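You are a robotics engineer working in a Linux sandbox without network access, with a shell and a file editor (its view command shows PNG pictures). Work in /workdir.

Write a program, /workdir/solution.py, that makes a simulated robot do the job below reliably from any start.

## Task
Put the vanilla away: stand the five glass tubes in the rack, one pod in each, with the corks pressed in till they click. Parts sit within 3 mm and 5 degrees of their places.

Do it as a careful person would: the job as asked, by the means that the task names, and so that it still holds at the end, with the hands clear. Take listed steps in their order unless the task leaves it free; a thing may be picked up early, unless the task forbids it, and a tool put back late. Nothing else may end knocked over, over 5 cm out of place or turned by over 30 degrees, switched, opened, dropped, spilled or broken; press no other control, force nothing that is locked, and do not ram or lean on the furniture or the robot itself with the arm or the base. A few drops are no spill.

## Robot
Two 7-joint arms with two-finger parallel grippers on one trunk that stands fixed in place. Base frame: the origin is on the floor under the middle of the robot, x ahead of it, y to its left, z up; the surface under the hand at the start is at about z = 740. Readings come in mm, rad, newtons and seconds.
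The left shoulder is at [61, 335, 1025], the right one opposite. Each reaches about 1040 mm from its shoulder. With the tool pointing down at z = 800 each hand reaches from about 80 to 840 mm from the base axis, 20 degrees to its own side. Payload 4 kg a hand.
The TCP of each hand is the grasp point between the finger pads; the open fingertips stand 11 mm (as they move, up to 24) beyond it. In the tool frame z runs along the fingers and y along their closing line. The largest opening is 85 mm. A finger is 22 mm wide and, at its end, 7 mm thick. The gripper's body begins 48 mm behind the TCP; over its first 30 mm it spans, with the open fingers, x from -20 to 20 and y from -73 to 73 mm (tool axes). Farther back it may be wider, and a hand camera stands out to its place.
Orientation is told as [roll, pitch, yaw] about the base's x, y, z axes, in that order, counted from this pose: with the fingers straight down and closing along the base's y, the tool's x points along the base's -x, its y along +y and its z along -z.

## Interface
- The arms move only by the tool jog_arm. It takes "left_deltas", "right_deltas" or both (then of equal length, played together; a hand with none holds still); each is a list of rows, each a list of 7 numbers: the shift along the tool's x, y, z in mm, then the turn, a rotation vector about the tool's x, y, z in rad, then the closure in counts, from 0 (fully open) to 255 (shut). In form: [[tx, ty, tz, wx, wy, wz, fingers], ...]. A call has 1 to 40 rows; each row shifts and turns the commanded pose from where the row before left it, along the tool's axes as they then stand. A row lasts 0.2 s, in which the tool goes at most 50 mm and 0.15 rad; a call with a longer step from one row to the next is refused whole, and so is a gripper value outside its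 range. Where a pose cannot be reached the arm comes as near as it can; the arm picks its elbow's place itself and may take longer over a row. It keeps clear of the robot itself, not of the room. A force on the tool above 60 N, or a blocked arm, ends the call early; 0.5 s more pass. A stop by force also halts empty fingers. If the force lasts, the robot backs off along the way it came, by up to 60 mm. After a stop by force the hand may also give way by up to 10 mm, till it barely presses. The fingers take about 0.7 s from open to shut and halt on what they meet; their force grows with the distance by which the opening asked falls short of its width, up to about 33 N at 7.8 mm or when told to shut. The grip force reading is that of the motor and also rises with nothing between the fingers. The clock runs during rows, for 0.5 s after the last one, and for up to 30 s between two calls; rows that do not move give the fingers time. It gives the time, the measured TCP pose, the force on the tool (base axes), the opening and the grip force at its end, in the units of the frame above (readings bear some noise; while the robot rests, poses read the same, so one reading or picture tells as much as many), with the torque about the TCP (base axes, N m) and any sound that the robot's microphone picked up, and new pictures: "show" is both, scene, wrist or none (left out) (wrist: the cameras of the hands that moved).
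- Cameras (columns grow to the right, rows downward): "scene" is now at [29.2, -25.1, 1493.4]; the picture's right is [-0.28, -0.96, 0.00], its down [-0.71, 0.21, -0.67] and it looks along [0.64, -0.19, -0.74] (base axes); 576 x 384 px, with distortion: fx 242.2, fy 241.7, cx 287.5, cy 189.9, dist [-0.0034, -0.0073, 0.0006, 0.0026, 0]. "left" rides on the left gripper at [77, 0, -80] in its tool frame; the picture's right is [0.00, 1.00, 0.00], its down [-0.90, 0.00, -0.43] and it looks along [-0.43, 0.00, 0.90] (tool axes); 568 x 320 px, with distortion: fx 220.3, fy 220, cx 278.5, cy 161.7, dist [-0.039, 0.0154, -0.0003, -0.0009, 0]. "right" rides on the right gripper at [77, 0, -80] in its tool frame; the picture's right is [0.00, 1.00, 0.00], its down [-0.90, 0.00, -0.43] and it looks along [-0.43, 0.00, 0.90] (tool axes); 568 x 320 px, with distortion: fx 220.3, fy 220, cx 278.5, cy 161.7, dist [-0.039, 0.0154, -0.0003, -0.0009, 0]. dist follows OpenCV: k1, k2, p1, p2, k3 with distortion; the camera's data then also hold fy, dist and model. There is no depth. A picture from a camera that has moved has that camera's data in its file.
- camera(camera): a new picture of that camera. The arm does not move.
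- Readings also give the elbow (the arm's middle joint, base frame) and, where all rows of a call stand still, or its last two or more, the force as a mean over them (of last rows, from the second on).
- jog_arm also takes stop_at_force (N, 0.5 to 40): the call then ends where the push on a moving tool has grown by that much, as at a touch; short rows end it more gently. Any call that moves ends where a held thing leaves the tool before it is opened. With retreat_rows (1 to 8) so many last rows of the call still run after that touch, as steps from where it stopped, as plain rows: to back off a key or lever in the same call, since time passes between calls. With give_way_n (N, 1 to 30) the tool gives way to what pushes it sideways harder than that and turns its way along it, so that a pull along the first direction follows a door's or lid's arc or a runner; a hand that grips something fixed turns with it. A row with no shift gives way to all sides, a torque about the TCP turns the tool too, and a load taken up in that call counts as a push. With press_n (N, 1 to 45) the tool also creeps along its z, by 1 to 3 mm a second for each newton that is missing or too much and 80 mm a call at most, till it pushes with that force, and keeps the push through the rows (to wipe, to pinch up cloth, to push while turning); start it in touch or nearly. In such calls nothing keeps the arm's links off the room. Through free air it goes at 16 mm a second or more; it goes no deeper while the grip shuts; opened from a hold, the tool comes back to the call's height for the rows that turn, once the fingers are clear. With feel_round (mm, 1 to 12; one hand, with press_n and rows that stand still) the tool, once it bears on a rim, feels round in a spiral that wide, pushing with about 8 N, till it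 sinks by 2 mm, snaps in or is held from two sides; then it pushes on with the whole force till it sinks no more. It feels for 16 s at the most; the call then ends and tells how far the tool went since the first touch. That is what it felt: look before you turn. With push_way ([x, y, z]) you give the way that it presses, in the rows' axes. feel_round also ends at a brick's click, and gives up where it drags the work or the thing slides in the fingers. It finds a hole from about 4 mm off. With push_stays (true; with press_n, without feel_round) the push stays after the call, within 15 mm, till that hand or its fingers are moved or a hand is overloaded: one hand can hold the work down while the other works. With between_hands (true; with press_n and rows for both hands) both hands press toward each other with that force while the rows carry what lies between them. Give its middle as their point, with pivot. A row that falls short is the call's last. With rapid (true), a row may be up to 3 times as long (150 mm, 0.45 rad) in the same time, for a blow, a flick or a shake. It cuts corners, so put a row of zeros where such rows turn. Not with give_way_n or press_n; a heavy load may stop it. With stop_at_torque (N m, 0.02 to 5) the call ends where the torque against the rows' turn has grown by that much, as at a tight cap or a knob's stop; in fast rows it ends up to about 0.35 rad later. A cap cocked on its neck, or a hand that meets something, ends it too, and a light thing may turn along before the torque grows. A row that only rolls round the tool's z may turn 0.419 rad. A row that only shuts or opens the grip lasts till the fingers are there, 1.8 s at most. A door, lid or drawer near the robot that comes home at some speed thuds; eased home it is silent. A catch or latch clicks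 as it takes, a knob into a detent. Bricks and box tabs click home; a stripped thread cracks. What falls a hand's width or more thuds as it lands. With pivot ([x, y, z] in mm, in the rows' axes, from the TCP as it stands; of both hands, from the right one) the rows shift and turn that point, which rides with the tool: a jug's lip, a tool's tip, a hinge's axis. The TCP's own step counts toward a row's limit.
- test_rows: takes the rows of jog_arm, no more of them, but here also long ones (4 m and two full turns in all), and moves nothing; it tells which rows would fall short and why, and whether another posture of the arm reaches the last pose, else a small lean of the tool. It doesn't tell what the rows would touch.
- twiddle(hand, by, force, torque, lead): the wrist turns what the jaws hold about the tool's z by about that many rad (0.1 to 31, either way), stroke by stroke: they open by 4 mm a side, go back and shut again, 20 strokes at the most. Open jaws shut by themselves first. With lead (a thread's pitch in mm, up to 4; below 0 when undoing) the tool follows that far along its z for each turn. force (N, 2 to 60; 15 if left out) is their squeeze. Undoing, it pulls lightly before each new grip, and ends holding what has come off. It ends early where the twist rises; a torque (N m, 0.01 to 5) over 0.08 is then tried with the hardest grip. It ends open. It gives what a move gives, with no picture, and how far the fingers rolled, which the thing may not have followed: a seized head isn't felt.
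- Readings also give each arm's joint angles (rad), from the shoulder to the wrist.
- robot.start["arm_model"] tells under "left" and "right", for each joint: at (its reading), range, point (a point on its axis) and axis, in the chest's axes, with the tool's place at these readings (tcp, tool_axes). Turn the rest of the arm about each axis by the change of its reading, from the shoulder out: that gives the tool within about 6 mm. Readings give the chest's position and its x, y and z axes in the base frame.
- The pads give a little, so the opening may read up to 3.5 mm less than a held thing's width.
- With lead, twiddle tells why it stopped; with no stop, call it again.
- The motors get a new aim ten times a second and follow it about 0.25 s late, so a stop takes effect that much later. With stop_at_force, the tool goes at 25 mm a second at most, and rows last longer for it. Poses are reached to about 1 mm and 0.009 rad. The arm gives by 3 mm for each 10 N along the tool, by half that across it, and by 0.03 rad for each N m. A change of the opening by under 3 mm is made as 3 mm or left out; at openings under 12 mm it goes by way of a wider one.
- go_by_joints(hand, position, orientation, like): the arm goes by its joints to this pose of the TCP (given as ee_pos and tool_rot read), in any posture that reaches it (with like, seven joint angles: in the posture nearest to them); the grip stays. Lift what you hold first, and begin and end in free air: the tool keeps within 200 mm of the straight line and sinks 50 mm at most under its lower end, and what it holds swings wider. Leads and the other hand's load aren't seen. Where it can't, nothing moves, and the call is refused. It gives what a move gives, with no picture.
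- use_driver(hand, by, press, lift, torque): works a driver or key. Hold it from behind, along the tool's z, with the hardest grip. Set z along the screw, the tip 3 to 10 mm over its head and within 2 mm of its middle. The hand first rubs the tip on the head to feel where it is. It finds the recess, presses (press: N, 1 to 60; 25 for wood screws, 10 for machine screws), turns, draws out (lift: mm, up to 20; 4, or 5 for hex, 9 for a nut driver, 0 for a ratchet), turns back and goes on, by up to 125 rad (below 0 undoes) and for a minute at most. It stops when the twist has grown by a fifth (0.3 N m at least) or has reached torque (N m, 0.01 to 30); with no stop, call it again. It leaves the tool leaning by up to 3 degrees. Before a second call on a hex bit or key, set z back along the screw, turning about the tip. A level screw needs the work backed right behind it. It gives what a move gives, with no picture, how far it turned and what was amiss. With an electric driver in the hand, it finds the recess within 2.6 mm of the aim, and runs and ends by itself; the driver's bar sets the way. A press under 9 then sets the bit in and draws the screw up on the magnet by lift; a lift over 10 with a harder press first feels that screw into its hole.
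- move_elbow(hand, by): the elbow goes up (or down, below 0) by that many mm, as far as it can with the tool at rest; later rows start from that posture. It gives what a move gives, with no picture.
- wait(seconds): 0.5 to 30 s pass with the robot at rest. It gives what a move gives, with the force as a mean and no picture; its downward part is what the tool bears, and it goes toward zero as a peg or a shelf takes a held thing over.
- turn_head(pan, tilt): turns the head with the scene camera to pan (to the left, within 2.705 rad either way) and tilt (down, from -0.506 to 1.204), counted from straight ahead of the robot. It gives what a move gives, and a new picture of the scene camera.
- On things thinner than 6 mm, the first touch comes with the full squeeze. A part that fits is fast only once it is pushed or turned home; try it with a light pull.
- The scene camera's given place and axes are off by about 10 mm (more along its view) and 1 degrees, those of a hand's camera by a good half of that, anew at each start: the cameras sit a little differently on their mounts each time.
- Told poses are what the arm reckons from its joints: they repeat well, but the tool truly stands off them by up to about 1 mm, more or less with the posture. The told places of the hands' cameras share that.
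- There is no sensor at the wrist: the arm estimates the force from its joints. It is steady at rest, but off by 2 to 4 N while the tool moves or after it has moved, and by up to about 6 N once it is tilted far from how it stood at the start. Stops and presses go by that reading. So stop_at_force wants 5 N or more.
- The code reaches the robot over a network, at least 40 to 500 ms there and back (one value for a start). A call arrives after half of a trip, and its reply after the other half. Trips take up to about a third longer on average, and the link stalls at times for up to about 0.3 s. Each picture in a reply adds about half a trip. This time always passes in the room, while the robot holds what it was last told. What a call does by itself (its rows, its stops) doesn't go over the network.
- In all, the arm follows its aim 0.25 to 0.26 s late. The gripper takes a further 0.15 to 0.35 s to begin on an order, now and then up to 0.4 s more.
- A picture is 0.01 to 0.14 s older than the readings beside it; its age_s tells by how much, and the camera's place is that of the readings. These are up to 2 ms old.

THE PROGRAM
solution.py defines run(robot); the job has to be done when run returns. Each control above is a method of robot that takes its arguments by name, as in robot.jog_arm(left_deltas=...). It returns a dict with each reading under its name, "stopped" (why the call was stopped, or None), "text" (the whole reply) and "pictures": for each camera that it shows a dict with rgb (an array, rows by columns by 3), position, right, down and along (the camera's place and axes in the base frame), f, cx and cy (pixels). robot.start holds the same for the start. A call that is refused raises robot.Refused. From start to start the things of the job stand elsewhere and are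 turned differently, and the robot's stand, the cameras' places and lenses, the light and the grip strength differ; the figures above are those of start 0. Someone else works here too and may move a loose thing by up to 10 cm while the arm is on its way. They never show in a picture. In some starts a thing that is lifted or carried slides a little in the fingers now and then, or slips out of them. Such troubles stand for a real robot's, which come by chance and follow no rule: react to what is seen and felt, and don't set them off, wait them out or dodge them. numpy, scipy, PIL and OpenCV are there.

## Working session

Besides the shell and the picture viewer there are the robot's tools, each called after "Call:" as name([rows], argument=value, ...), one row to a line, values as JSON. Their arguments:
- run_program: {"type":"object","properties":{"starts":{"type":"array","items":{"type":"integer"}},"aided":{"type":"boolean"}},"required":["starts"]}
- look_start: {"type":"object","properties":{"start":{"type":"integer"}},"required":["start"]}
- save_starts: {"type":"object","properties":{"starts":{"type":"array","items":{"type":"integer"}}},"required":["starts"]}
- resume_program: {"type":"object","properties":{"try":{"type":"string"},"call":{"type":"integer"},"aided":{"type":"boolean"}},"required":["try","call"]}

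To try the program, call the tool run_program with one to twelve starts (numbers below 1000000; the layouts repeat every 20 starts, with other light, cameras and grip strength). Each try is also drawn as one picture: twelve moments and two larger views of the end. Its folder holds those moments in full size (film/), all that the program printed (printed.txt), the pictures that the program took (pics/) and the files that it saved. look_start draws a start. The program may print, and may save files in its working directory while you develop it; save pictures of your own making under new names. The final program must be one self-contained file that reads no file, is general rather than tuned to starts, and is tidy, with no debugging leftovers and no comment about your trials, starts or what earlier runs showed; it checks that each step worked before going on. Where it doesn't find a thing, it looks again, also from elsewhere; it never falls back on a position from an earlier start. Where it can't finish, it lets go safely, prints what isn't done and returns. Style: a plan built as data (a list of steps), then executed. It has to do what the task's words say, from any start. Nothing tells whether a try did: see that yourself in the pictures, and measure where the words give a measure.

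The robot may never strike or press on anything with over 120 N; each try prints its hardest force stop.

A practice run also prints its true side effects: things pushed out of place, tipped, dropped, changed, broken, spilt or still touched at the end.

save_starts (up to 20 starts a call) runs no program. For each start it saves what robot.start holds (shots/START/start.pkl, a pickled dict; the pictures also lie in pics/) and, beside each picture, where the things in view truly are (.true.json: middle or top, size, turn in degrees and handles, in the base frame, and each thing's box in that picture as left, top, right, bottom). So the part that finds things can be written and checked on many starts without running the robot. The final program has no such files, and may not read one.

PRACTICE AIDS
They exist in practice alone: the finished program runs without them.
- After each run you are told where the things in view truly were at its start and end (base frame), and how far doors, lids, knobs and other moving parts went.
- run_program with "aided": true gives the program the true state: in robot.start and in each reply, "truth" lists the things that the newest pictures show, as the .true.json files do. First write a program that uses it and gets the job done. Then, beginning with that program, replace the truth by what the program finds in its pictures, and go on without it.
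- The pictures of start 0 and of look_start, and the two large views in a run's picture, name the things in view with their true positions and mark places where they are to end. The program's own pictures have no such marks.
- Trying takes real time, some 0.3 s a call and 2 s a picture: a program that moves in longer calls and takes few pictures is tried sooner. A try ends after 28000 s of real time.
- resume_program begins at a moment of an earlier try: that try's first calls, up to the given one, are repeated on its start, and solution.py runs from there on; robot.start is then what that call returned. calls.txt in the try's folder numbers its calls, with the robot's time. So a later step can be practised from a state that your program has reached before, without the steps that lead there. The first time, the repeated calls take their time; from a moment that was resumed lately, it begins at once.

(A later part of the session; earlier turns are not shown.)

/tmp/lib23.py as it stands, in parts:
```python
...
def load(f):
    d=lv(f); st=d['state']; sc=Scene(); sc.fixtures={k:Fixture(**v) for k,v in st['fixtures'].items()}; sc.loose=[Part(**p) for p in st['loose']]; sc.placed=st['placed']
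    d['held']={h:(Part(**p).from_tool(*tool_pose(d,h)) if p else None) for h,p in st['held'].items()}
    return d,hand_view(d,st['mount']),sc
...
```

```bash
cd /workdir && ls shots/0 shots/0/pics && python3 -c "
import json
d=json.load(open('shots/0/pics/000_scene.true.json'))
print(json.dumps(d)[:7000])
"
```

```text
shots/0:
pics
start.pkl

shots/0/pics:
000_left.json
000_left.png
000_left.true.json
000_right.json
000_right.png
000_right.true.json
000_scene.json
000_scene.png
000_scene.true.json
{"time_s": 0.0, "things": [{"name": "tube rack", "centre": [603.0, -55.0, 784.0], "size": [270.0, 90.0, 88.0], "yaw": -84.0, "tilt": 0, "foot_top_z": [740.0, 828.0], "box": [208, 186, 287, 236]}, {"name": "glass tube", "centre": [656.0, 382.0, 766.0], "size": [24.0, 23.0, 160.0], "yaw": -97.0, "tilt": 90, "foot_top_z": [755.0, 778.0], "box": [114, 208, 134, 248]}, {"name": "whole vanilla pod", "centre": [652.0, -252.0, 764.0], "size": [9.0, 5.0, 134.0], "yaw": -91.0, "tilt": 90, "foot_top_z": [762.0, 767.0], "box": [289, 180, 300, 204]}, {"name": "glass tube", "centre": [649.0, 326.0, 766.0], "size": [24.0, 23.0, 160.0], "yaw": -97.0, "tilt": 90, "foot_top_z": [755.0, 778.0], "box": [131, 207, 149, 246]}, {"name": "whole vanilla pod", "centre": [651.0, -300.0, 764.0], "size": [9.0, 5.0, 134.0], "yaw": -91.0, "tilt": 90, "foot_top_z": [762.0, 767.0], "box": [300, 179, 312, 202]}, {"name": "glass tube", "centre": [642.0, 271.0, 766.0], "size": [24.0, 23.0, 160.0], "yaw": -97.0, "tilt": 90, "foot_top_z": [755.0, 778.0], "box": [148, 204, 164, 244]}, {"name": "whole vanilla pod", "centre": [651.0, -348.0, 764.0], "size": [9.0, 5.0, 134.0], "yaw": -91.0, "tilt": 90, "foot_top_z": [762.0, 767.0], "box": [311, 176, 323, 199]}, {"name": "glass tube", "centre": [634.0, 215.0, 766.0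], "size": [24.0, 23.0, 160.0], "yaw": -97.0, "tilt": 90, "foot_top_z": [755.0, 778.0], "box": [166, 204, 180, 242]}, {"name": "whole vanilla pod", "centre": [651.0, -396.0, 764.0], "size": [9.0, 5.0, 134.0], "yaw": -91.0, "tilt": 90, "foot_top_z": [762.0, 767.0], "box": [321, 174, 334, 198]}, {"name": "glass tube", "centre": [627.0, 160.0, 766.0], "size": [24.0, 23.0, 160.0], "yaw": -97.0, "tilt": 90, "foot_top_z": [755.0, 778.0], "box": [183, 200, 195, 240]}, {"name": "whole vanilla pod", "centre": [650.0, -444.0, 764.0], "size": [9.0, 5.0, 134.0], "yaw": -91.0, "tilt": 90, "foot_top_z": [762.0, 767.0], "box": [331, 173, 345, 195]}, {"name": "cork stopper", "centre": [472.0, -213.0, 753.0], "size": [27.0, 27.0, 27.0], "yaw": -22.0, "tilt": 0, "foot_top_z": [740.0, 767.0], "box": [296, 227, 304, 236]}, {"name": "cork stopper", "centre": [427.0, -360.0, 753.0], "size": [27.0, 27.0, 27.0], "yaw": 18.0, "tilt": 0, "foot_top_z": [740.0, 767.0], "box": [339, 228, 348, 237]}, {"name": "cork stopper", "centre": [653.0, -523.0, 753.0], "size": [27.0, 27.0, 27.0], "yaw": 52.0, "tilt": 0, "foot_top_z": [740.0, 767.0], "box": [351, 177, 358, 185]}, {"name": "cork stopper", "centre": [482.0, -162.0, 753.0], "size": [27.0, 27.0, 27.0], "yaw": -1.0, "tilt": 0, "foot_top_z": [740.0, 767.0], "box": [282, 228, 289, 237]}, {"name": "cork stopper", "centre": [448.0, -276.0, 753.0], "size": [27.0, 27.0, 27.0], "yaw": 121.0, "tilt": 0, "foot_top_z": [740.0, 767.0], "box": [315, 229, 323, 237]}]}
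```

View /workdir/runs/032_start112/film.png

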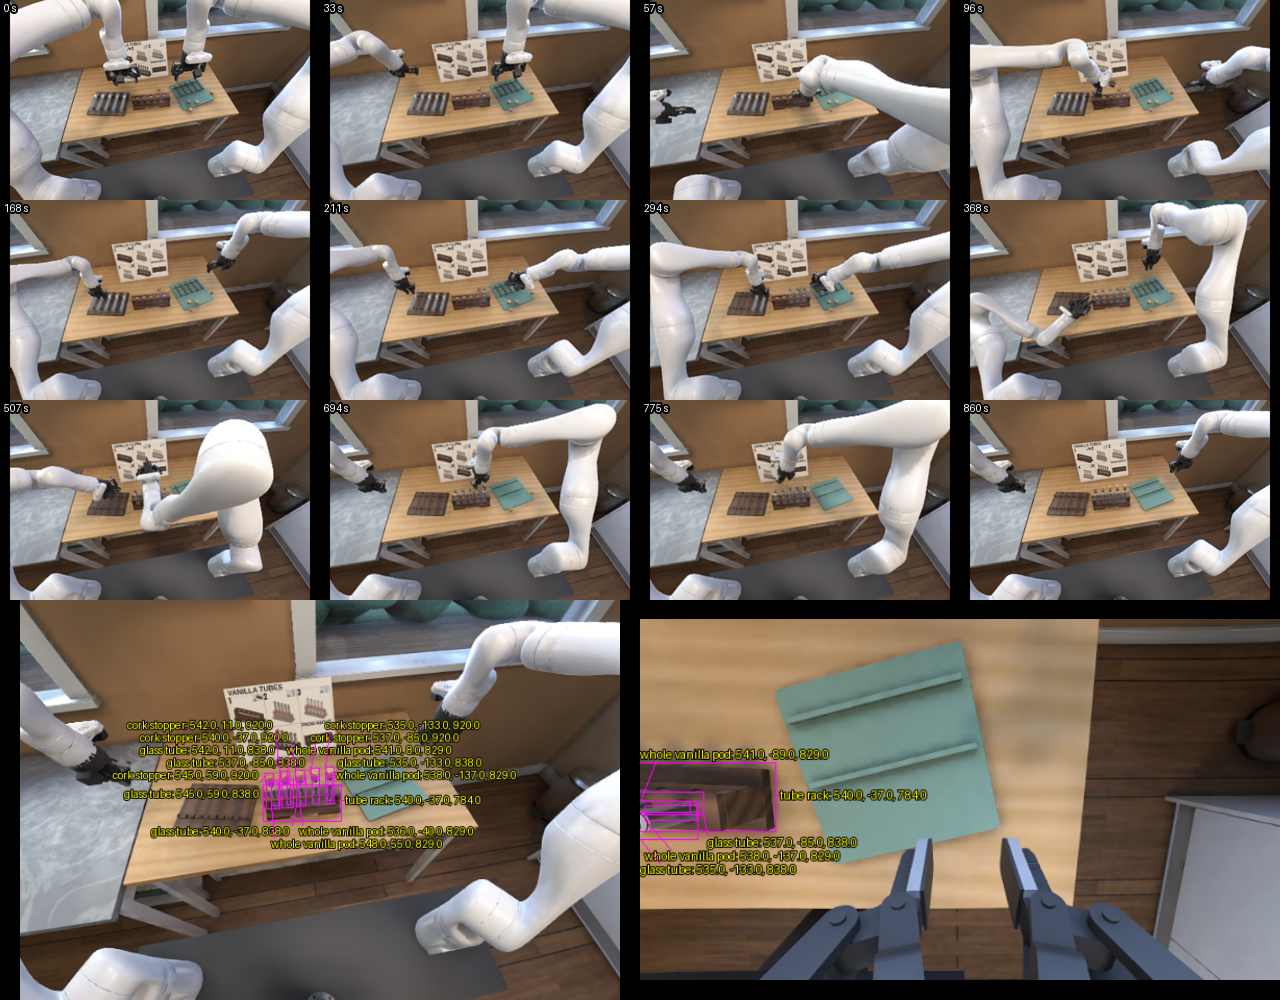

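```bash
cd /workdir && ls runs/032_start112/film runs/032_start112/pics | head -60; for s in $(seq 112 123); do echo "== $s"; cat runs/032_start$s/printed.txt; tail -1 runs/032_start$s/calls.txt | cut -c1-120; done; ls src; wc -l src/*
```

```text
runs/032_start112/film:
00_0s.png
01_33s.png
02_57s.png
03_96s.png
04_168s.png
05_211s.png
06_294s.png
07_368s.png
08_507s.png
09_694s.png
10_775s.png
11_860s.png

runs/032_start112/pics:
000_left.json
000_left.png
000_right.json
000_right.png
000_scene.json
000_scene.png
013_left.json
013_left.png
022_left.json
022_left.png
025_left.json
025_left.png
029_left.json
029_left.png
032_left.json
032_left.png
036_left.json
036_left.png
047_right.json
047_right.png
056_right.json
056_right.png
059_right.json
059_right.png
063_right.json
063_right.png
066_right.json
066_right.png
074_right.json
074_right.png
079_left.json
079_left.png
084_left.json
084_left.png
088_left.json
088_left.png
094_right.json
094_right.png
099_right.json
099_right.png
103_right.json
103_right.png
108_left.json
108_left.png
111_left.json
== 112
All five tubes are filled and corked.
625 859.9 s jog_arm
== 113
All five tubes are filled and corked.
666 968.9 s jog_arm
== 114
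All five tubes are filled and corked.
649 875.0 s jog_arm
== 115
All five tubes are filled and corked.
646 949.8 s jog_arm
== 116
All five tubes are filled and corked.
672 1079.1 s jog_arm
== 117
set a cork in tube 2: the cork had to be set down to be taken anew
set a cork in tube 2: the cork is not where it was seen
All five tubes are filled and corked.
765 1436.5 s jog_arm
== 118
All five tubes are filled and corked.
640 1065.1 s jog_arm
== 119
All five tubes are filled and corked.
679 1095.2 s jog_arm
== 120
All five tubes are filled and corked.
638 861.8 s jog_arm
== 121
All five tubes are filled and corked.
648 1101.5 s jog_arm
== 122
All five tubes are filled and corked.
633 889.4 s jog_arm
== 123
All five tubes are filled and corked.
657 909.1 s jog_arm
a_geometry.py
b_things.py
c_arm.py
d_view.py
e_find.py
f_scene.py
g_grasp.py
h_job.py
   84 src/a_geometry.py
  189 src/b_things.py
  282 src/c_arm.py
  147 src/d_view.py
  194 src/e_find.py
  185 src/f_scene.py
  129 src/g_grasp.py
  388 src/h_job.py
 1598 total
```

View /workdir/start0/pics/000_scene.png

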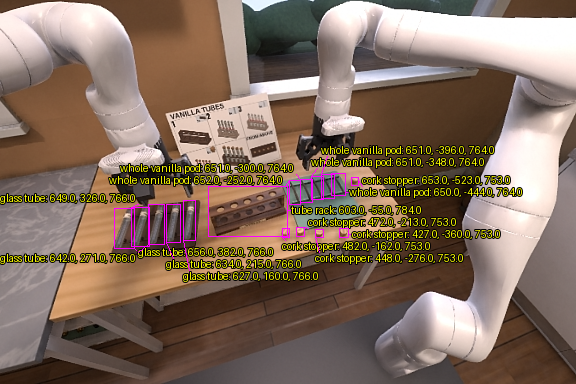

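```bash
cd /workdir && cat build.sh; cat src/a_geometry.py src/b_things.py
```

```text
#!/bin/sh
# build.sh [dev]: joins the sources to solution.py; "dev" appends the logging wrapper
cd /workdir && cat src/[a-w]_*.py > solution.py && [ "$1" = dev ] && cat dev/spy.py >> solution.py
python -m pyflakes solution.py 2>/dev/null; python -c "import ast;ast.parse(open('/workdir/solution.py').read())" && wc -l /workdir/solution.py
"""Stand five glass tubes in the rack, put a vanilla pod in each, and press the corks in till they click.

The hands' cameras are first calibrated on the rack and on the finger pads. Things are then found by fitting their
outlines to the pictures' edges. Each part is looked at again from near before it is taken, and in the fingers before
it is lowered, by feel, into its place. Lengths are in mm, angles in degrees unless they are joints' or a row's.
"""
import math
import warnings
from contextlib import suppress
from dataclasses import dataclass, replace
from functools import cached_property, lru_cache
from itertools import product

import cv2
import numpy as np
from scipy.spatial import KDTree
from scipy.spatial.transform import Rotation

X, Y, UP = np.eye(3)
SIDES = ("left", "right")


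class Setback(Exception):
    """A step did not work out; it may be tried again."""


class Hindered(Setback):
    """An arm does not get to a pose; another pose may do as well."""


class Lost(Setback):
    """Something is not where it was thought to be, so the table has to be surveyed again."""


# ---------------------------------------------------------------- geometry

def unit(v):
    v = np.asarray(v, float)
    return v / np.maximum(np.linalg.norm(v, axis=-1, keepdims=True), 1e-9)


def dist(a, b):
    return float(np.linalg.norm(np.subtract(a, b)))


def heading(deg):
    return np.array([math.cos(math.radians(deg)), math.sin(math.radians(deg)), 0.0])


def azimuth(v):
    return math.degrees(math.atan2(v[1], v[0]))


def angle(a, b):
    return math.degrees(math.acos(np.clip(unit(a) @ unit(b), -1, 1)))


def spin(vector):
    """The rotation matrix of a rotation vector."""
    return cv2.Rodrigues(np.asarray(vector, float))[0]


def spin_of(matrix):
    return Rotation.from_matrix(matrix).as_rotvec()


def apart(A, B):
    """The angle in degrees between two orientations."""
    return math.degrees(np.linalg.norm(spin_of(A.T @ B)))


def turn(axis, deg):
    return spin(unit(axis) * math.radians(deg))


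def at_height(p, z):
    return np.array([p[0], p[1], z], float)


def tool_axes(az, tilt=0.0, roll=0.0):
    """Fingers leaning `tilt` from straight down toward `az`; at no roll the camera is on that side."""
    t, h = math.radians(tilt), heading(az)
    z, x = h * math.sin(t) - UP * math.cos(t), h * math.cos(t) + UP * math.sin(t)
    return np.column_stack([x, np.cross(z, x), z]) @ turn(UP, roll)


# ---------------------------------------------------------------- the things (mm)

TABLE, BOARD = 740.0, 750.0
HOLE_PITCH, RACK_TOP, MOUTH = 48.0, 88.0, 178.0
HALF_LENGTH = {"tube": 80.0, "pod": 67.0, "cork": 13.5}
RADIUS = {"tube": 11.7, "pod": 4.0, "cork": 13.3}
BOW = {"tube": 0.0, "pod": 3.4, "cork": 0.0}
FLATNESS = {"tube": 1.0, "pod": 0.6, "cork": 1.0}

# A part's outline as (place along the axis, radius), and the rings round it that show as edges.
PROFILE = {"tube": ((-80, 8.5), (-76, 11.9), (0, 12.0), (80, 12.2)),
           "pod": ((-67, 1.2), (-60, 2.2), (-50, 3.5), (-30, 4.3), (30, 4.3), (50, 3.5), (60, 2.2), (67, 1.2)),
           "cork": ((-13.5, 8.3), (-10, 9.3), (-2.5, 9.6), (-2.4, 13.3), (11, 13.3), (13.5, 12.1))}
RINGS = {"tube": ((-80, 8.5), (34, 12.4), (48.6, 12.4), (80, 12.0)),
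         "pod": ((-67, 1.2), (67, 1.2)),
         "cork": ((-13.5, 8.3), (-2.4, 13.3), (13.5, 12.1))}

# A fixture's boxes as (middle, half size); its x points away from the robot. The first ones show as edges.
BOXES = {"rack": (((0, 0, 83.5), (22, 135, 4.5)), ((0, 0, 9), (45, 135, 9)), ((0, 0, 21), (22, 135, 3)),
                  ((0, 129, 48.5), (22, 6, 30.5)), ((0, -129, 48.5), (22, 6, 30.5))),
         "table": (((0, 0, -50), (350, 600, 50)),),
         "tray": (((0, 0, 5), (104, 137, 5)),),
         "board": (((0, 0, 5), (129, 130, 5)), ((85, 0, 16), (4, 118, 6)), ((-3, 0, 16), (4, 118, 6))),
         "card": (((0, 0, 1), (0, 212, 0)), ((90, 0, 30), (90, 220, 30)), ((110, 0, 90), (70, 220, 30)),
                  ((130, 0, 190), (50, 220, 70)))}
EDGED_BOXES = {"rack": 2, "table": 1, "tray": 1, "board": 3, "card": 1}


def solid_gap(excess):
    return np.linalg.norm(np.maximum(excess, 0), axis=-1) + np.minimum(excess.max(axis=-1), 0)


def line_edge(a, b, pitch):
    """Points along a straight edge, each with its tangent."""
    n = max(1, round(dist(a, b) / pitch))
    points = a + np.outer((np.arange(n) + 0.5) / n, np.subtract(b, a))
    return np.stack([points, np.tile(unit(np.subtract(b, a)), (n, 1))], 1)


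def ring_edge(centre, radius, u, v, n):
    a = np.arange(n)[:, None] * 2 * math.pi / n
    return np.stack([centre + radius * (np.cos(a) * u + np.sin(a) * v), np.cos(a) * v - np.sin(a) * u], 1)


@lru_cache(maxsize=None)
def fixture_edges(kind):
    edges = []
    for middle, half in BOXES[kind][:EDGED_BOXES[kind]]:
        for axis, signs in product(range(3), product((1, -1), repeat=2)):
            ends = [middle + np.insert(signs, axis, end) * np.array(half, float) for end in (-1, 1)]
            edges += [line_edge(*ends, 6.0)] if half[axis] else []
    if kind == "rack":
        edges += [ring_edge([0, k * HOLE_PITCH, RACK_TOP], 14.5, *np.eye(3)[:2], 20) for k in range(-2, 3)]
    return np.vstack(edges)


@dataclass(eq=False)
class Fixture:
    """The rack, tray, board or card; `centre` is the middle of its foot, `normal` the azimuth of its x."""
    kind: str
    centre: np.ndarray
    normal: float

    def axes(self):
        return turn(UP, self.normal)

    def hole(self, k, height=RACK_TOP):
        """A point on the axis of the rack's hole k, counted from the right."""
        return self.centre + self.axes() @ [0, (k - 2) * HOLE_PITCH, height]

    def shifted(self, x):
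        return Fixture(self.kind, self.centre + x[:3], self.normal + x[5])

    def toward(self, other, share):
        return self.shifted(share * np.r_[other.centre - self.centre, 0, 0, other.normal - self.normal])

    def gap(self, points):
        local = (points - self.centre) @ self.axes()
        return np.min([solid_gap(np.abs(local - middle) - half) for middle, half in BOXES[self.kind]], 0)

    def edges(self, eye):
        return fixture_edges(self.kind) @ self.axes().T + [self.centre, np.zeros(3)]

    def face(self):
        """The height of the edges that mark it out from above."""
        middle, half = BOXES[self.kind][0]
        return self.centre[2] + middle[2] + half[2]


@dataclass(eq=False)
class Part:
    """A tube, pod or cork. `axis` points to the end that belongs on top, `side` is where a pod's ends bend to."""
    kind: str
    centre: np.ndarray
    axis: np.ndarray
    side: np.ndarray

    @classmethod
    def resting(cls, kind, centre, az=0.0, tilt=0.0):
        return cls(kind, np.array(centre, float), turn(heading(az + 90), tilt) @ UP, heading(az + 90))

    def along(self, s):
        bow = BOW[self.kind] * (np.square(s) / HALF_LENGTH[self.kind] ** 2 - 0.1)
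        return self.centre + np.multiply.outer(s, self.axis) + np.multiply.outer(bow, self.side)

    @property
    def az(self):
        return azimuth(self.side) - 90

    @property
    def lying(self):
        return abs(self.axis[2]) < 0.8

    @property
    def askew(self):
        """Whether a loose part is up on the mouth of a tube."""
        return self.centre[2] > TABLE + MOUTH

    @property
    def foot(self):
        return self.along(-HALF_LENGTH[self.kind])

    @property
    def top(self):
        return self.along(HALF_LENGTH[self.kind])

    def from_tool(self, p, R):
        return Part(self.kind, p + R @ self.centre, R @ self.axis, R @ self.side)

    def to_tool(self, p, R):
        return self.from_tool(-R.T @ p, R.T)

    def shifted(self, x):
        """Moved by x[:3] mm and turned about its middle by x[3:] degrees."""
        R = spin(np.radians(x[3:]))
        return Part(self.kind, self.centre + x[:3], R @ self.axis, R @ self.side)

    def pivoted(self, s, R):
        """Turned by R about the place s on its axis."""
        pivot = self.along(s)
        return self.from_tool(pivot - R @ pivot, R)

    def section(self):
        """The half axes of its cross-section at radius 1."""
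        return np.array([self.side, np.cross(self.axis, self.side) * FLATNESS[self.kind]])

    def gap(self, points):
        s = (points - self.centre) @ self.axis
        across = np.linalg.norm((points - self.along(s)) @ np.linalg.pinv(self.section()), axis=-1)
        return solid_gap(np.stack([across - np.interp(s, *zip(*PROFILE[self.kind])),
                                   np.abs(s) - HALF_LENGTH[self.kind]], -1))

    def cloud(self):
        half, ring = HALF_LENGTH[self.kind], ring_edge(0, RADIUS[self.kind], *self.section(), 4)[:, 0]
        return (self.along(np.linspace(-half, half, 9))[:, None] + ring).reshape(-1, 3)

    def edges(self, eye):
        """Its two flanks as seen from the eye, and its rings."""
        half, (places, radii) = HALF_LENGTH[self.kind], zip(*PROFILE[self.kind])
        section = self.section()
        u, v = section @ (eye - self.centre) / [1, FLATNESS[self.kind] ** 2]
        facing, spread = math.atan2(v, u), math.acos(RADIUS[self.kind] / max(math.hypot(u, v), 15.0))
        s = np.linspace(1.5 - half, half - 2.5, 9 if half < 20 else 28)[:, None] + [0, 0.01]
        edges = []
        for a in (facing + spread, facing - spread):
            pair = self.along(s) + np.interp(s, places, radii)[..., None] * ([math.cos(a), math.sin(a)] @ section)
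            edges.append(np.stack([pair[:, 0], unit(pair[:, 1] - pair[:, 0])], 1))
        for place, radius in RINGS[self.kind]:
            edges.append(ring_edge(self.along(place), radius, *section, max(8, 4 * math.ceil(radius / 2))))
        return np.vstack(edges)

    def face(self):
        """The height of the edges that mark it out from above."""
        return self.centre[2] + HALF_LENGTH[self.kind] * (abs(self.axis[2]) > 0.9)


@dataclass(eq=False)
class Limb:
    """A rod with round ends that stands for a piece of an arm."""
    start: np.ndarray
    end: np.ndarray
    radius: float

    def gap(self, points):
        span = self.end - self.start
        s = np.clip((points - self.start) @ span / (span @ span), 0, 1)
        return np.linalg.norm(points - self.start - s[..., None] * span, axis=-1) - self.radius
```

```bash
cd /workdir && cat src/h_job.py
```

```text
# ---------------------------------------------------------------- the job

# Where each hand's camera surveys the table from, as (x, y toward the arm's own side).
LOOKOUTS = ((450, 330), (450, 110), (700, 110), (700, 330), (700, 510), (450, 510))
# How each hand's camera looks at the rack to be calibrated, as (swing, tilt, roll, distance).
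CALIBRATION_LOOKS = ((20, 15, 0, 230), (40, 20, 80, 230), (30, 20, -70, 230), (50, 60, 0, 210))
PRESS_EDGE, PRESS_TILT, PRESS_LIMIT = np.array([-FINGER_HALF_WIDTH, 0, FINGERTIP]), 25, 40.0


class Job:
    """The two arms, what is known of the table, and the actions that the plan is made of."""

    def __init__(self, robot):
        self.arms = {side: Arm(robot, side) for side in SIDES}
        self.scene, self.stale, self.surveys, self.tries, self.failed_grasps = Scene(), True, 0, 0, []

    def other(self, arm):
        return next(other for other in self.arms.values() if other is not arm)

    def holder(self):
        return next((arm for arm in self.arms.values() if arm.held), None)

    def nearest_first(self, place):
        return sorted(self.arms.values(), key=lambda arm: -OUTWARD[arm.side] * place[1])

    # moving through free air

    def in_the_way(self, arm):
        """What can't make room for this arm: the things on the table, and the other arm if it holds a part."""
        other = self.other(arm)
        return self.scene.obstacles() + (other.limbs() if other.held else [])

    def way(self, arm, p, R, opening):
        """The lowest sweep to the pose that keeps clear of everything, or None. Near its ends less room will do."""
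        obstacles, cloud = self.scene.obstacles() + self.other(arm).limbs(), arm.cloud(opening)
        ends = [(pose[0], clearance([pose], cloud, obstacles) - 1.5) for pose in (arm.aim, (p, R))]
        lowest = (max if self.stale else min)(p[2], arm.aim[0][2])
        for height in np.arange(lowest, max(lowest, 1120) + 21, 20):
            if legs := arm.sweep(p, R, height):
                rise, cross, sink = legs
                margins = [min(22, *(room + 0.2 * dist(place, end) for end, room in ends)) for place, _ in cross]
                if (np.all(clearances(cross, cloud, obstacles) > margins)
                        and min((place + cloud @ axes.T)[:, 2].min() for place, axes in cross) > TABLE + 55
                        and all(clearance(leg, cloud, obstacles) > min(4, room)
                                for leg, (_, room) in zip((rise, sink), ends))):
                    return legs
        return None

    def travel(self, arm, p, R, opening=None):
        """Sweep to the pose; the other hand, if empty, makes room first."""
        other, opening = self.other(arm), arm.opening if opening is None or arm.held else opening
        if not other.held and (clearance([(p, R), (p - UP * 80, R)], arm.cloud(opening), other.limbs()) < 25
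                               or not self.way(arm, p, R, opening)):
            self.park(other)
        self.sweep(arm, p, R, opening)

    def sweep(self, arm, p, R, opening):
        legs = self.way(arm, p, R, opening)
        if legs is None:
            raise Hindered(f"no free way for the {arm.side} hand")
        rise, cross, sink = legs
        arm.opening = opening
        arm.follow(rise + cross, 4 if arm.held and angle(arm.aim[1][:, 2], R[:, 2]) > 40 else 40)
        if arm.is_awkward(*cross[-1], 0.35):
            self.ease(arm, *cross[-1])
        if arm.is_awkward(*cross[-1], 0.6):
            raise Hindered(f"the {arm.side} arm does not reach its pose with the elbow up")
        arm.follow(sink)

    def ease(self, arm, p, R):
        """Take a comfortable posture high over the pose, where the hand can swing freely, and come down again."""
        goal = aloft(arm.side, p, R)
        self.swing(arm, aloft(arm.side, *arm.aim), goal)
        if arm.read("joint angles")[1] < 0:  # an elbow that has gone over the top only comes back near the shoulder
            goal = aloft(arm.side, MIRROR[arm.side] @ SHOULDER + X * 340, R)
            self.swing(arm, goal, goal)
        if arm.is_at(*goal, 35, 5):
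            arm.follow(evenly(arm.side, [arm.aim, aloft(arm.side, p, R), (p, R)]))

    def swing(self, arm, start, goal):
        """Go to the start, and from there by the joints to a comfortable posture at the goal, if there is room."""
        q = posture(arm.side, *goal)
        if q is not None:
            arm.follow(evenly(arm.side, [arm.aim, start]))
            stages = arm.stages(*goal, q)
            if clearance([(p - UP * 50, R) for p, R, _ in stages], arm.cloud(), self.in_the_way(arm)) > 10:
                for stage in stages:
                    arm.by_joints(*stage)

    def park(self, arm):
        p, R = np.array([540.0, OUTWARD[arm.side] * 450, 1000]), tool_axes(0, 15)
        if not arm.is_at(p, R, 20, 10):
            self.sweep(arm, p, R, arm.opening)

    def go_to_one_of(self, arm, poses, opening, margin=15):
        """Travel to the first of the poses that is within reach and free. Tells whether there was one."""
        for p, R in poses:
            if handy(arm.side, [(p, R)], arm.cloud(opening), self.in_the_way(arm), margin):
                with suppress(Hindered):
                    self.travel(arm, p, R, opening)
                    return True
        return False

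    # looking

    def survey(self):
        """Pictures of the whole table from above, each time from somewhat other places."""
        R, views = tool_axes(0, 25), []
        aside = heading(137 * self.surveys) * min(self.surveys, 1) * 30
        self.surveys += 1
        for arm, (x, y) in product(self.arms.values(), LOOKOUTS):
            eye = np.array([x, OUTWARD[arm.side] * y, 1150 if arm.held else 1085]) + aside
            if self.go_to_one_of(arm, [(within_reach(arm.side, eye - R @ CAMERA_PLACE, R), R)], FULL_OPENING):
                views.append(arm.look())
        return views

    def calibrate(self):
        """Find the rack, learn from it how the hands' cameras sit, and find everything else."""
        self.scene, self.stale = Scene(), True
        views, racks = self.survey(), []
        for arm in self.arms.values():
            own = [view for view in views if view.side == arm.side]
            if not own:
                raise Lost(f"the {arm.side} hand can't look at the table")
            arm.mount = rough_mount(own)
        for view in views:
            view.remount(self.arms[view.side].mount)
        self.scene.find_fixture(views, "rack")
        rough = self.scene.rack
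        for arm in self.arms.values():
            out, looks = OUTWARD[arm.side], []
            for swing, tilt, roll, distance in CALIBRATION_LOOKS:
                R = tool_axes(-out * (swing + 5 * self.tries), tilt, out * roll)
                p = rough.hole(2) - R @ (unit([-0.3, 0, 0.95]) * distance + CAMERA_PLACE)
                if self.go_to_one_of(arm, [(p, R), (p + UP * 30, R)], FULL_OPENING):
                    looks.append(arm.look())
            self.park(arm)
            if len(looks) < 2:
                raise Lost("the rack is out of reach")
            arm.mount, rack, support = calibrate(looks, rough, arm.mount)
            if support < SEEN["mount"]:
                raise Lost(f"the {arm.side} camera does not see the rack clearly")
            racks.append(rack)
            views += looks
        if dist(racks[0].centre, racks[1].centre) > 4:
            raise Lost("the two cameras disagree about the rack")
        for view in views:
            view.remount(self.arms[view.side].mount)
        self.scene.fixtures["rack"] = racks[0].toward(racks[1], 0.5)
        self.scene.take_stock(views, [])
        self.stale = False

    def refresh(self):
        if self.stale:
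            self.scene.take_stock(self.survey(), [arm.held.kind for arm in self.arms.values() if arm.held])
            self.stale = False

    def witness(self, arm, hole):
        """A picture of the hole from this arm's side, as a list that is empty where it can't get there."""
        out, rack, poses = OUTWARD[arm.side], self.scene.rack, []
        for distance, swing in product((185, 230), np.roll((45, 30, 60), -self.tries)):
            az = rack.normal - out * swing
            R = tool_axes(az - out * 5, 40, out * 90)
            poses.append((rack.hole(hole, RACK_TOP + 205) - heading(az) * distance - R @ CAMERA_PLACE, R))
        return [arm.look()] if self.go_to_one_of(arm, poses, 10) else []

    def is_in_place(self, arms, kind, hole):
        """Whether the first of the arms that can look at the hole sees a part in its place there."""
        for arm in arms:
            for view in self.witness(arm, hole):
                return self.scene.shows(view, kind, hole)
        raise Setback(f"hole {hole + 1} can't be looked at")

    # taking

    def choose_grasp(self, part, hole, like=None):
        """The best grasp from which the part can go to its place, else the best at all, else None."""
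        options = grasps(part, self.scene.obstacles(), like)
        options.sort(key=lambda grasp: sum(grasp.is_like(failed, 20, 5) for failed in self.failed_grasps))
        direct = (grasp for grasp in options if placing(grasp.side, grasp.held, self.scene, hole))
        return next(direct, options[0] if options else None)

    def take(self, kind, hole):
        """Pick up a part of this kind; gives the arm that holds it."""
        for part in self.scene.loose:
            if part.kind == kind and (grasp := self.choose_grasp(part, hole)):
                try:
                    return self.close_on(*self.approach(part, grasp, hole))
                except Setback:
                    self.failed_grasps.append(grasp)
                    raise
        raise Lost(f"no {kind} was found that can be taken")

    def approach(self, part, grasp, hole):
        """Look at the part from aside and from over its grasp, till the grasp stays the same. Gives part and grasp."""
        arm, R, opening = self.arms[grasp.side], grasp.R, OPENING[part.kind]
        first = OUTWARD[arm.side] * (-1) ** self.tries
        asides = [(within_reach(arm.side, part.centre - R @ [-5, way * y, z], R), R)
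                  for y, z in ((135, 115), (90, 115), (135, 160), (135, 210)) for way in (-first, first)]
        views = [arm.look()] if self.go_to_one_of(arm, asides, opening, 22) else []
        for _ in range(4):
            if views:
                part = self.scene.look_again(part, views[:1] + views[1:][-1:])
                hovered, grasp = grasp, self.choose_grasp(part, hole, grasp)
                if grasp is None:
                    raise self.scene.doubt(part, "can't be taken where it lies")
                if len(views) > 1 and grasp.is_like(hovered, 8, 8):
                    return part, grasp
            self.travel(self.arms[grasp.side], *grasp.hover(), opening)
            views.append(self.arms[grasp.side].look())
        raise self.scene.doubt(part, "is seen differently at each look")

    def close_on(self, part, grasp):
        arm, kind = self.arms[grasp.side], part.kind
        arm.steer(grasp.p + UP * 28, grasp.R)
        try:
            if arm.feel_down(28) > 4:
                raise self.scene.doubt(part, "has something in the way of the fingers")
            lowest = arm.pose()[0][2] + (0.5 if arm.reply["stopped"] else 0.0)
            arm.steer(at_height(grasp.p, max(grasp.p[2], lowest)), grasp.R)
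            self.scene.check(part, arm.look())
            p, R = arm.pose()
            if not GRIP_WIDTH[kind][0] < arm.grip(0) < GRIP_WIDTH[kind][1]:
                arm.grip(OPENING[kind])
                raise self.scene.doubt(part, "is not felt between the fingers")
            self.scene.loose.remove(part)
            arm.held = pinched(grasp.held.from_tool(grasp.p, grasp.R).to_tool(p, R))
        finally:
            arm.shift(UP * 50)
        return arm

    # placing

    def line_up(self, arm, hole):
        """Bring the held part over its entry, and see how it sits in the fingers and where the rack stands."""
        swings = np.roll(SWINGS, -(self.tries // 2))
        for looks in range(5):
            pose = placing(arm.side, arm.held, self.scene, hole, swings, arm.aim[1] if looks else None)
            if pose is None:
                return False
            if looks and arm.is_at(*pose, 7, 5):
                arm.steer(*pose)
                return True
            self.travel(arm, *pose)
            views = self.witness(self.other(arm), hole) if abs(upright_tilt(arm.held)) > 35 else []
            views.append(arm.look())
            self.scene.follow_rack(views, arm.limbs())
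            if arm.held.kind != "cork":  # the fingers hide too much of a cork, so that goes by feel alone
                arm.held = self.scene.in_hand(arm.held, arm.pose(), views, GRAB[arm.held.kind])
        raise Setback(f"the {arm.held.kind} is seen differently at each look")

    def insert(self, arm):
        """Lower the held part into its place, let go and draw back."""
        kind, top = arm.held.kind, arm.aim[0]
        beyond = {"tube": 6, "pod": 2, "cork": 4}[kind]
        short = arm.feel_down(HOVER + depth(arm.held) + beyond, 4 if kind == "cork" else 10) - beyond
        sunk, blocked = math.inf, kind == "cork" and short > depth(arm.held) + 6
        while short > 4 and sunk > 1 and not blocked:
            sunk = arm.push_down(min(20, 4 + round(short / 2)))
            short -= sunk
        if short > 5 and kind != "pod" and not blocked:
            short -= arm.push_down(2, feel_round=5)
        if short > (6.5 if kind == "cork" else 5):
            arm.shift(top - arm.aim[0])
            raise Setback(f"the {kind} met something {short:.0f} mm above its place")
        arm.held = None
        arm.grip(OPENING[kind] - 4)
        arm.shift(UP * 10 - arm.aim[1][:, 2] * 55)

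    def set_down(self, arm):
        p, R = resting_place(arm, self.scene)
        self.travel(arm, within_reach(arm.side, p + UP * 60, R), R)
        arm.steer(p + UP * 25, R)
        arm.feel_down(28, 4)
        part, arm.held = arm.held.from_tool(*arm.pose()), None
        arm.grip(60)
        arm.shift(UP * 70)
        self.scene.loose.insert(0, Part.resting(part.kind, part.centre, azimuth(part.axis), 90 * (part.axis[2] < 0.9)))

    def put(self, kind, hole):
        """Fetch a part and put it in its place; one that lies awkwardly is first set down another way."""
        arms = self.nearest_first(self.scene.rack.hole(hole))
        if (kind, hole) in self.scene.placed:
            return
        if not (self.tries and not self.holder() and self.is_in_place(arms, kind, hole)):
            self.refresh()
            if kind == "cork" and self.tries % 2 == 0:  # one that keeps failing may have slid in the fingers
                self.let_go()
            arm = self.holder() or self.take(kind, hole)
            if not self.line_up(arm, hole):
                self.set_down(arm)
                raise Setback(f"the {kind} had to be set down to be taken anew")
            self.insert(arm)
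            self.scene.placed.add((kind, hole))
            if kind != "cork" and not self.is_in_place([self.other(arm), arm], kind, hole):
                self.scene.placed.remove((kind, hole))
                raise Lost(f"the {kind} is not seen in its place")
        self.scene.placed.add((kind, hole))

    def press(self, hole):
        """Press a cork in with the shut fingertips till it clicks."""
        self.put("cork", hole)
        self.refresh()
        top = self.scene.goal("cork", hole).top
        for arm, swing in product(self.nearest_first(top), SWINGS):
            R = tool_axes(self.scene.rack.normal - OUTWARD[arm.side] * swing, PRESS_TILT)
            p = top + UP * 15 - R @ PRESS_EDGE
            if handy(arm.side, [(p + UP * z, R) for z in (-10, 30)], hand_cloud(0), self.scene.obstacles(), 2):
                break
        else:
            raise Setback(f"cork {hole + 1} is out of reach")
        self.travel(arm, p + UP * 20, R, 0)
        arm.steer(p, R)
        start, idle, arm.heard = arm.aim[0], arm.read("wrist_force")[2], ""
        try:
            excess = arm.feel_down(23, 4) - 8
            if abs(excess) > 4:
                self.scene.placed.remove(("cork", hole))
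                if excess < 0:
                    raise Lost("the cork is not felt on its tube")
                self.scene.loose.insert(0, Part.resting("cork", top - UP * 7))
                raise Setback("the cork sits askew and has to be taken anew")
            for _ in range(16):
                arm.shift(-UP * 2.5)
                if "snap" in arm.heard or arm.read("wrist_force")[2] - idle > PRESS_LIMIT:
                    break
            if "snap" not in arm.heard:
                raise Setback("the cork did not click")
        finally:
            arm.shift(start + UP * 20 - arm.aim[0])

    def let_go(self):
        if arm := self.holder():
            self.set_down(arm)

    def withdraw(self):
        self.let_go()
        for arm in self.arms.values():
            self.park(arm)


# ---------------------------------------------------------------- the plan

TRIES, MOST_FAILURES = 8, 2


@dataclass
class Step:
    name: str
    action: object
    arguments: tuple = ()
    needs: tuple = ()


def make_plan():
    """Tubes go in toward the left arm's side and pods toward the right arm's, so that the hands pass over nothing."""
    look = Step("find the rack and the parts", Job.calibrate)
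    tubes = [Step(f"stand a tube in hole {k + 1}", Job.put, ("tube", k), (look,)) for k in range(5)]
    pods = [Step(f"put a pod in tube {k + 1}", Job.put, ("pod", k), (tubes[k],)) for k in range(5)]
    plan = [look, *tubes, *reversed(pods)]
    for k in range(5):
        cork = Step(f"set a cork in tube {k + 1}", Job.put, ("cork", k), (pods[k],))
        plan += [cork, Step(f"press the cork of tube {k + 1} till it clicks", Job.press, (k,), (cork,))]
    return plan + [Step("take the hands clear", Job.withdraw)]


def attempt(robot, job, step):
    """Try a step till it works or the tries are used up. Tells whether it worked."""
    for job.tries in range(TRIES):
        try:
            step.action(job, *step.arguments)
            return True
        except (Setback, robot.Refused) as trouble:
            print(f"{step.name}: {trouble}")
            job.stale |= isinstance(trouble, Lost) or job.tries == TRIES // 2
    return False


def run(robot):
    job, plan, done, failed = Job(robot), make_plan(), [], []
    for step in plan:
        if all(need in done for need in step.needs) and (len(failed) < MOST_FAILURES or step is plan[-1]):
            (done if attempt(robot, job, step) else failed).append(step)
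            attempt(robot, job, Step("let go", Job.let_go))
    missing = [step.name for step in plan if step not in done]
    print("Not done: " + "; ".join(missing) if missing else "All five tubes are filled and corked.")
```

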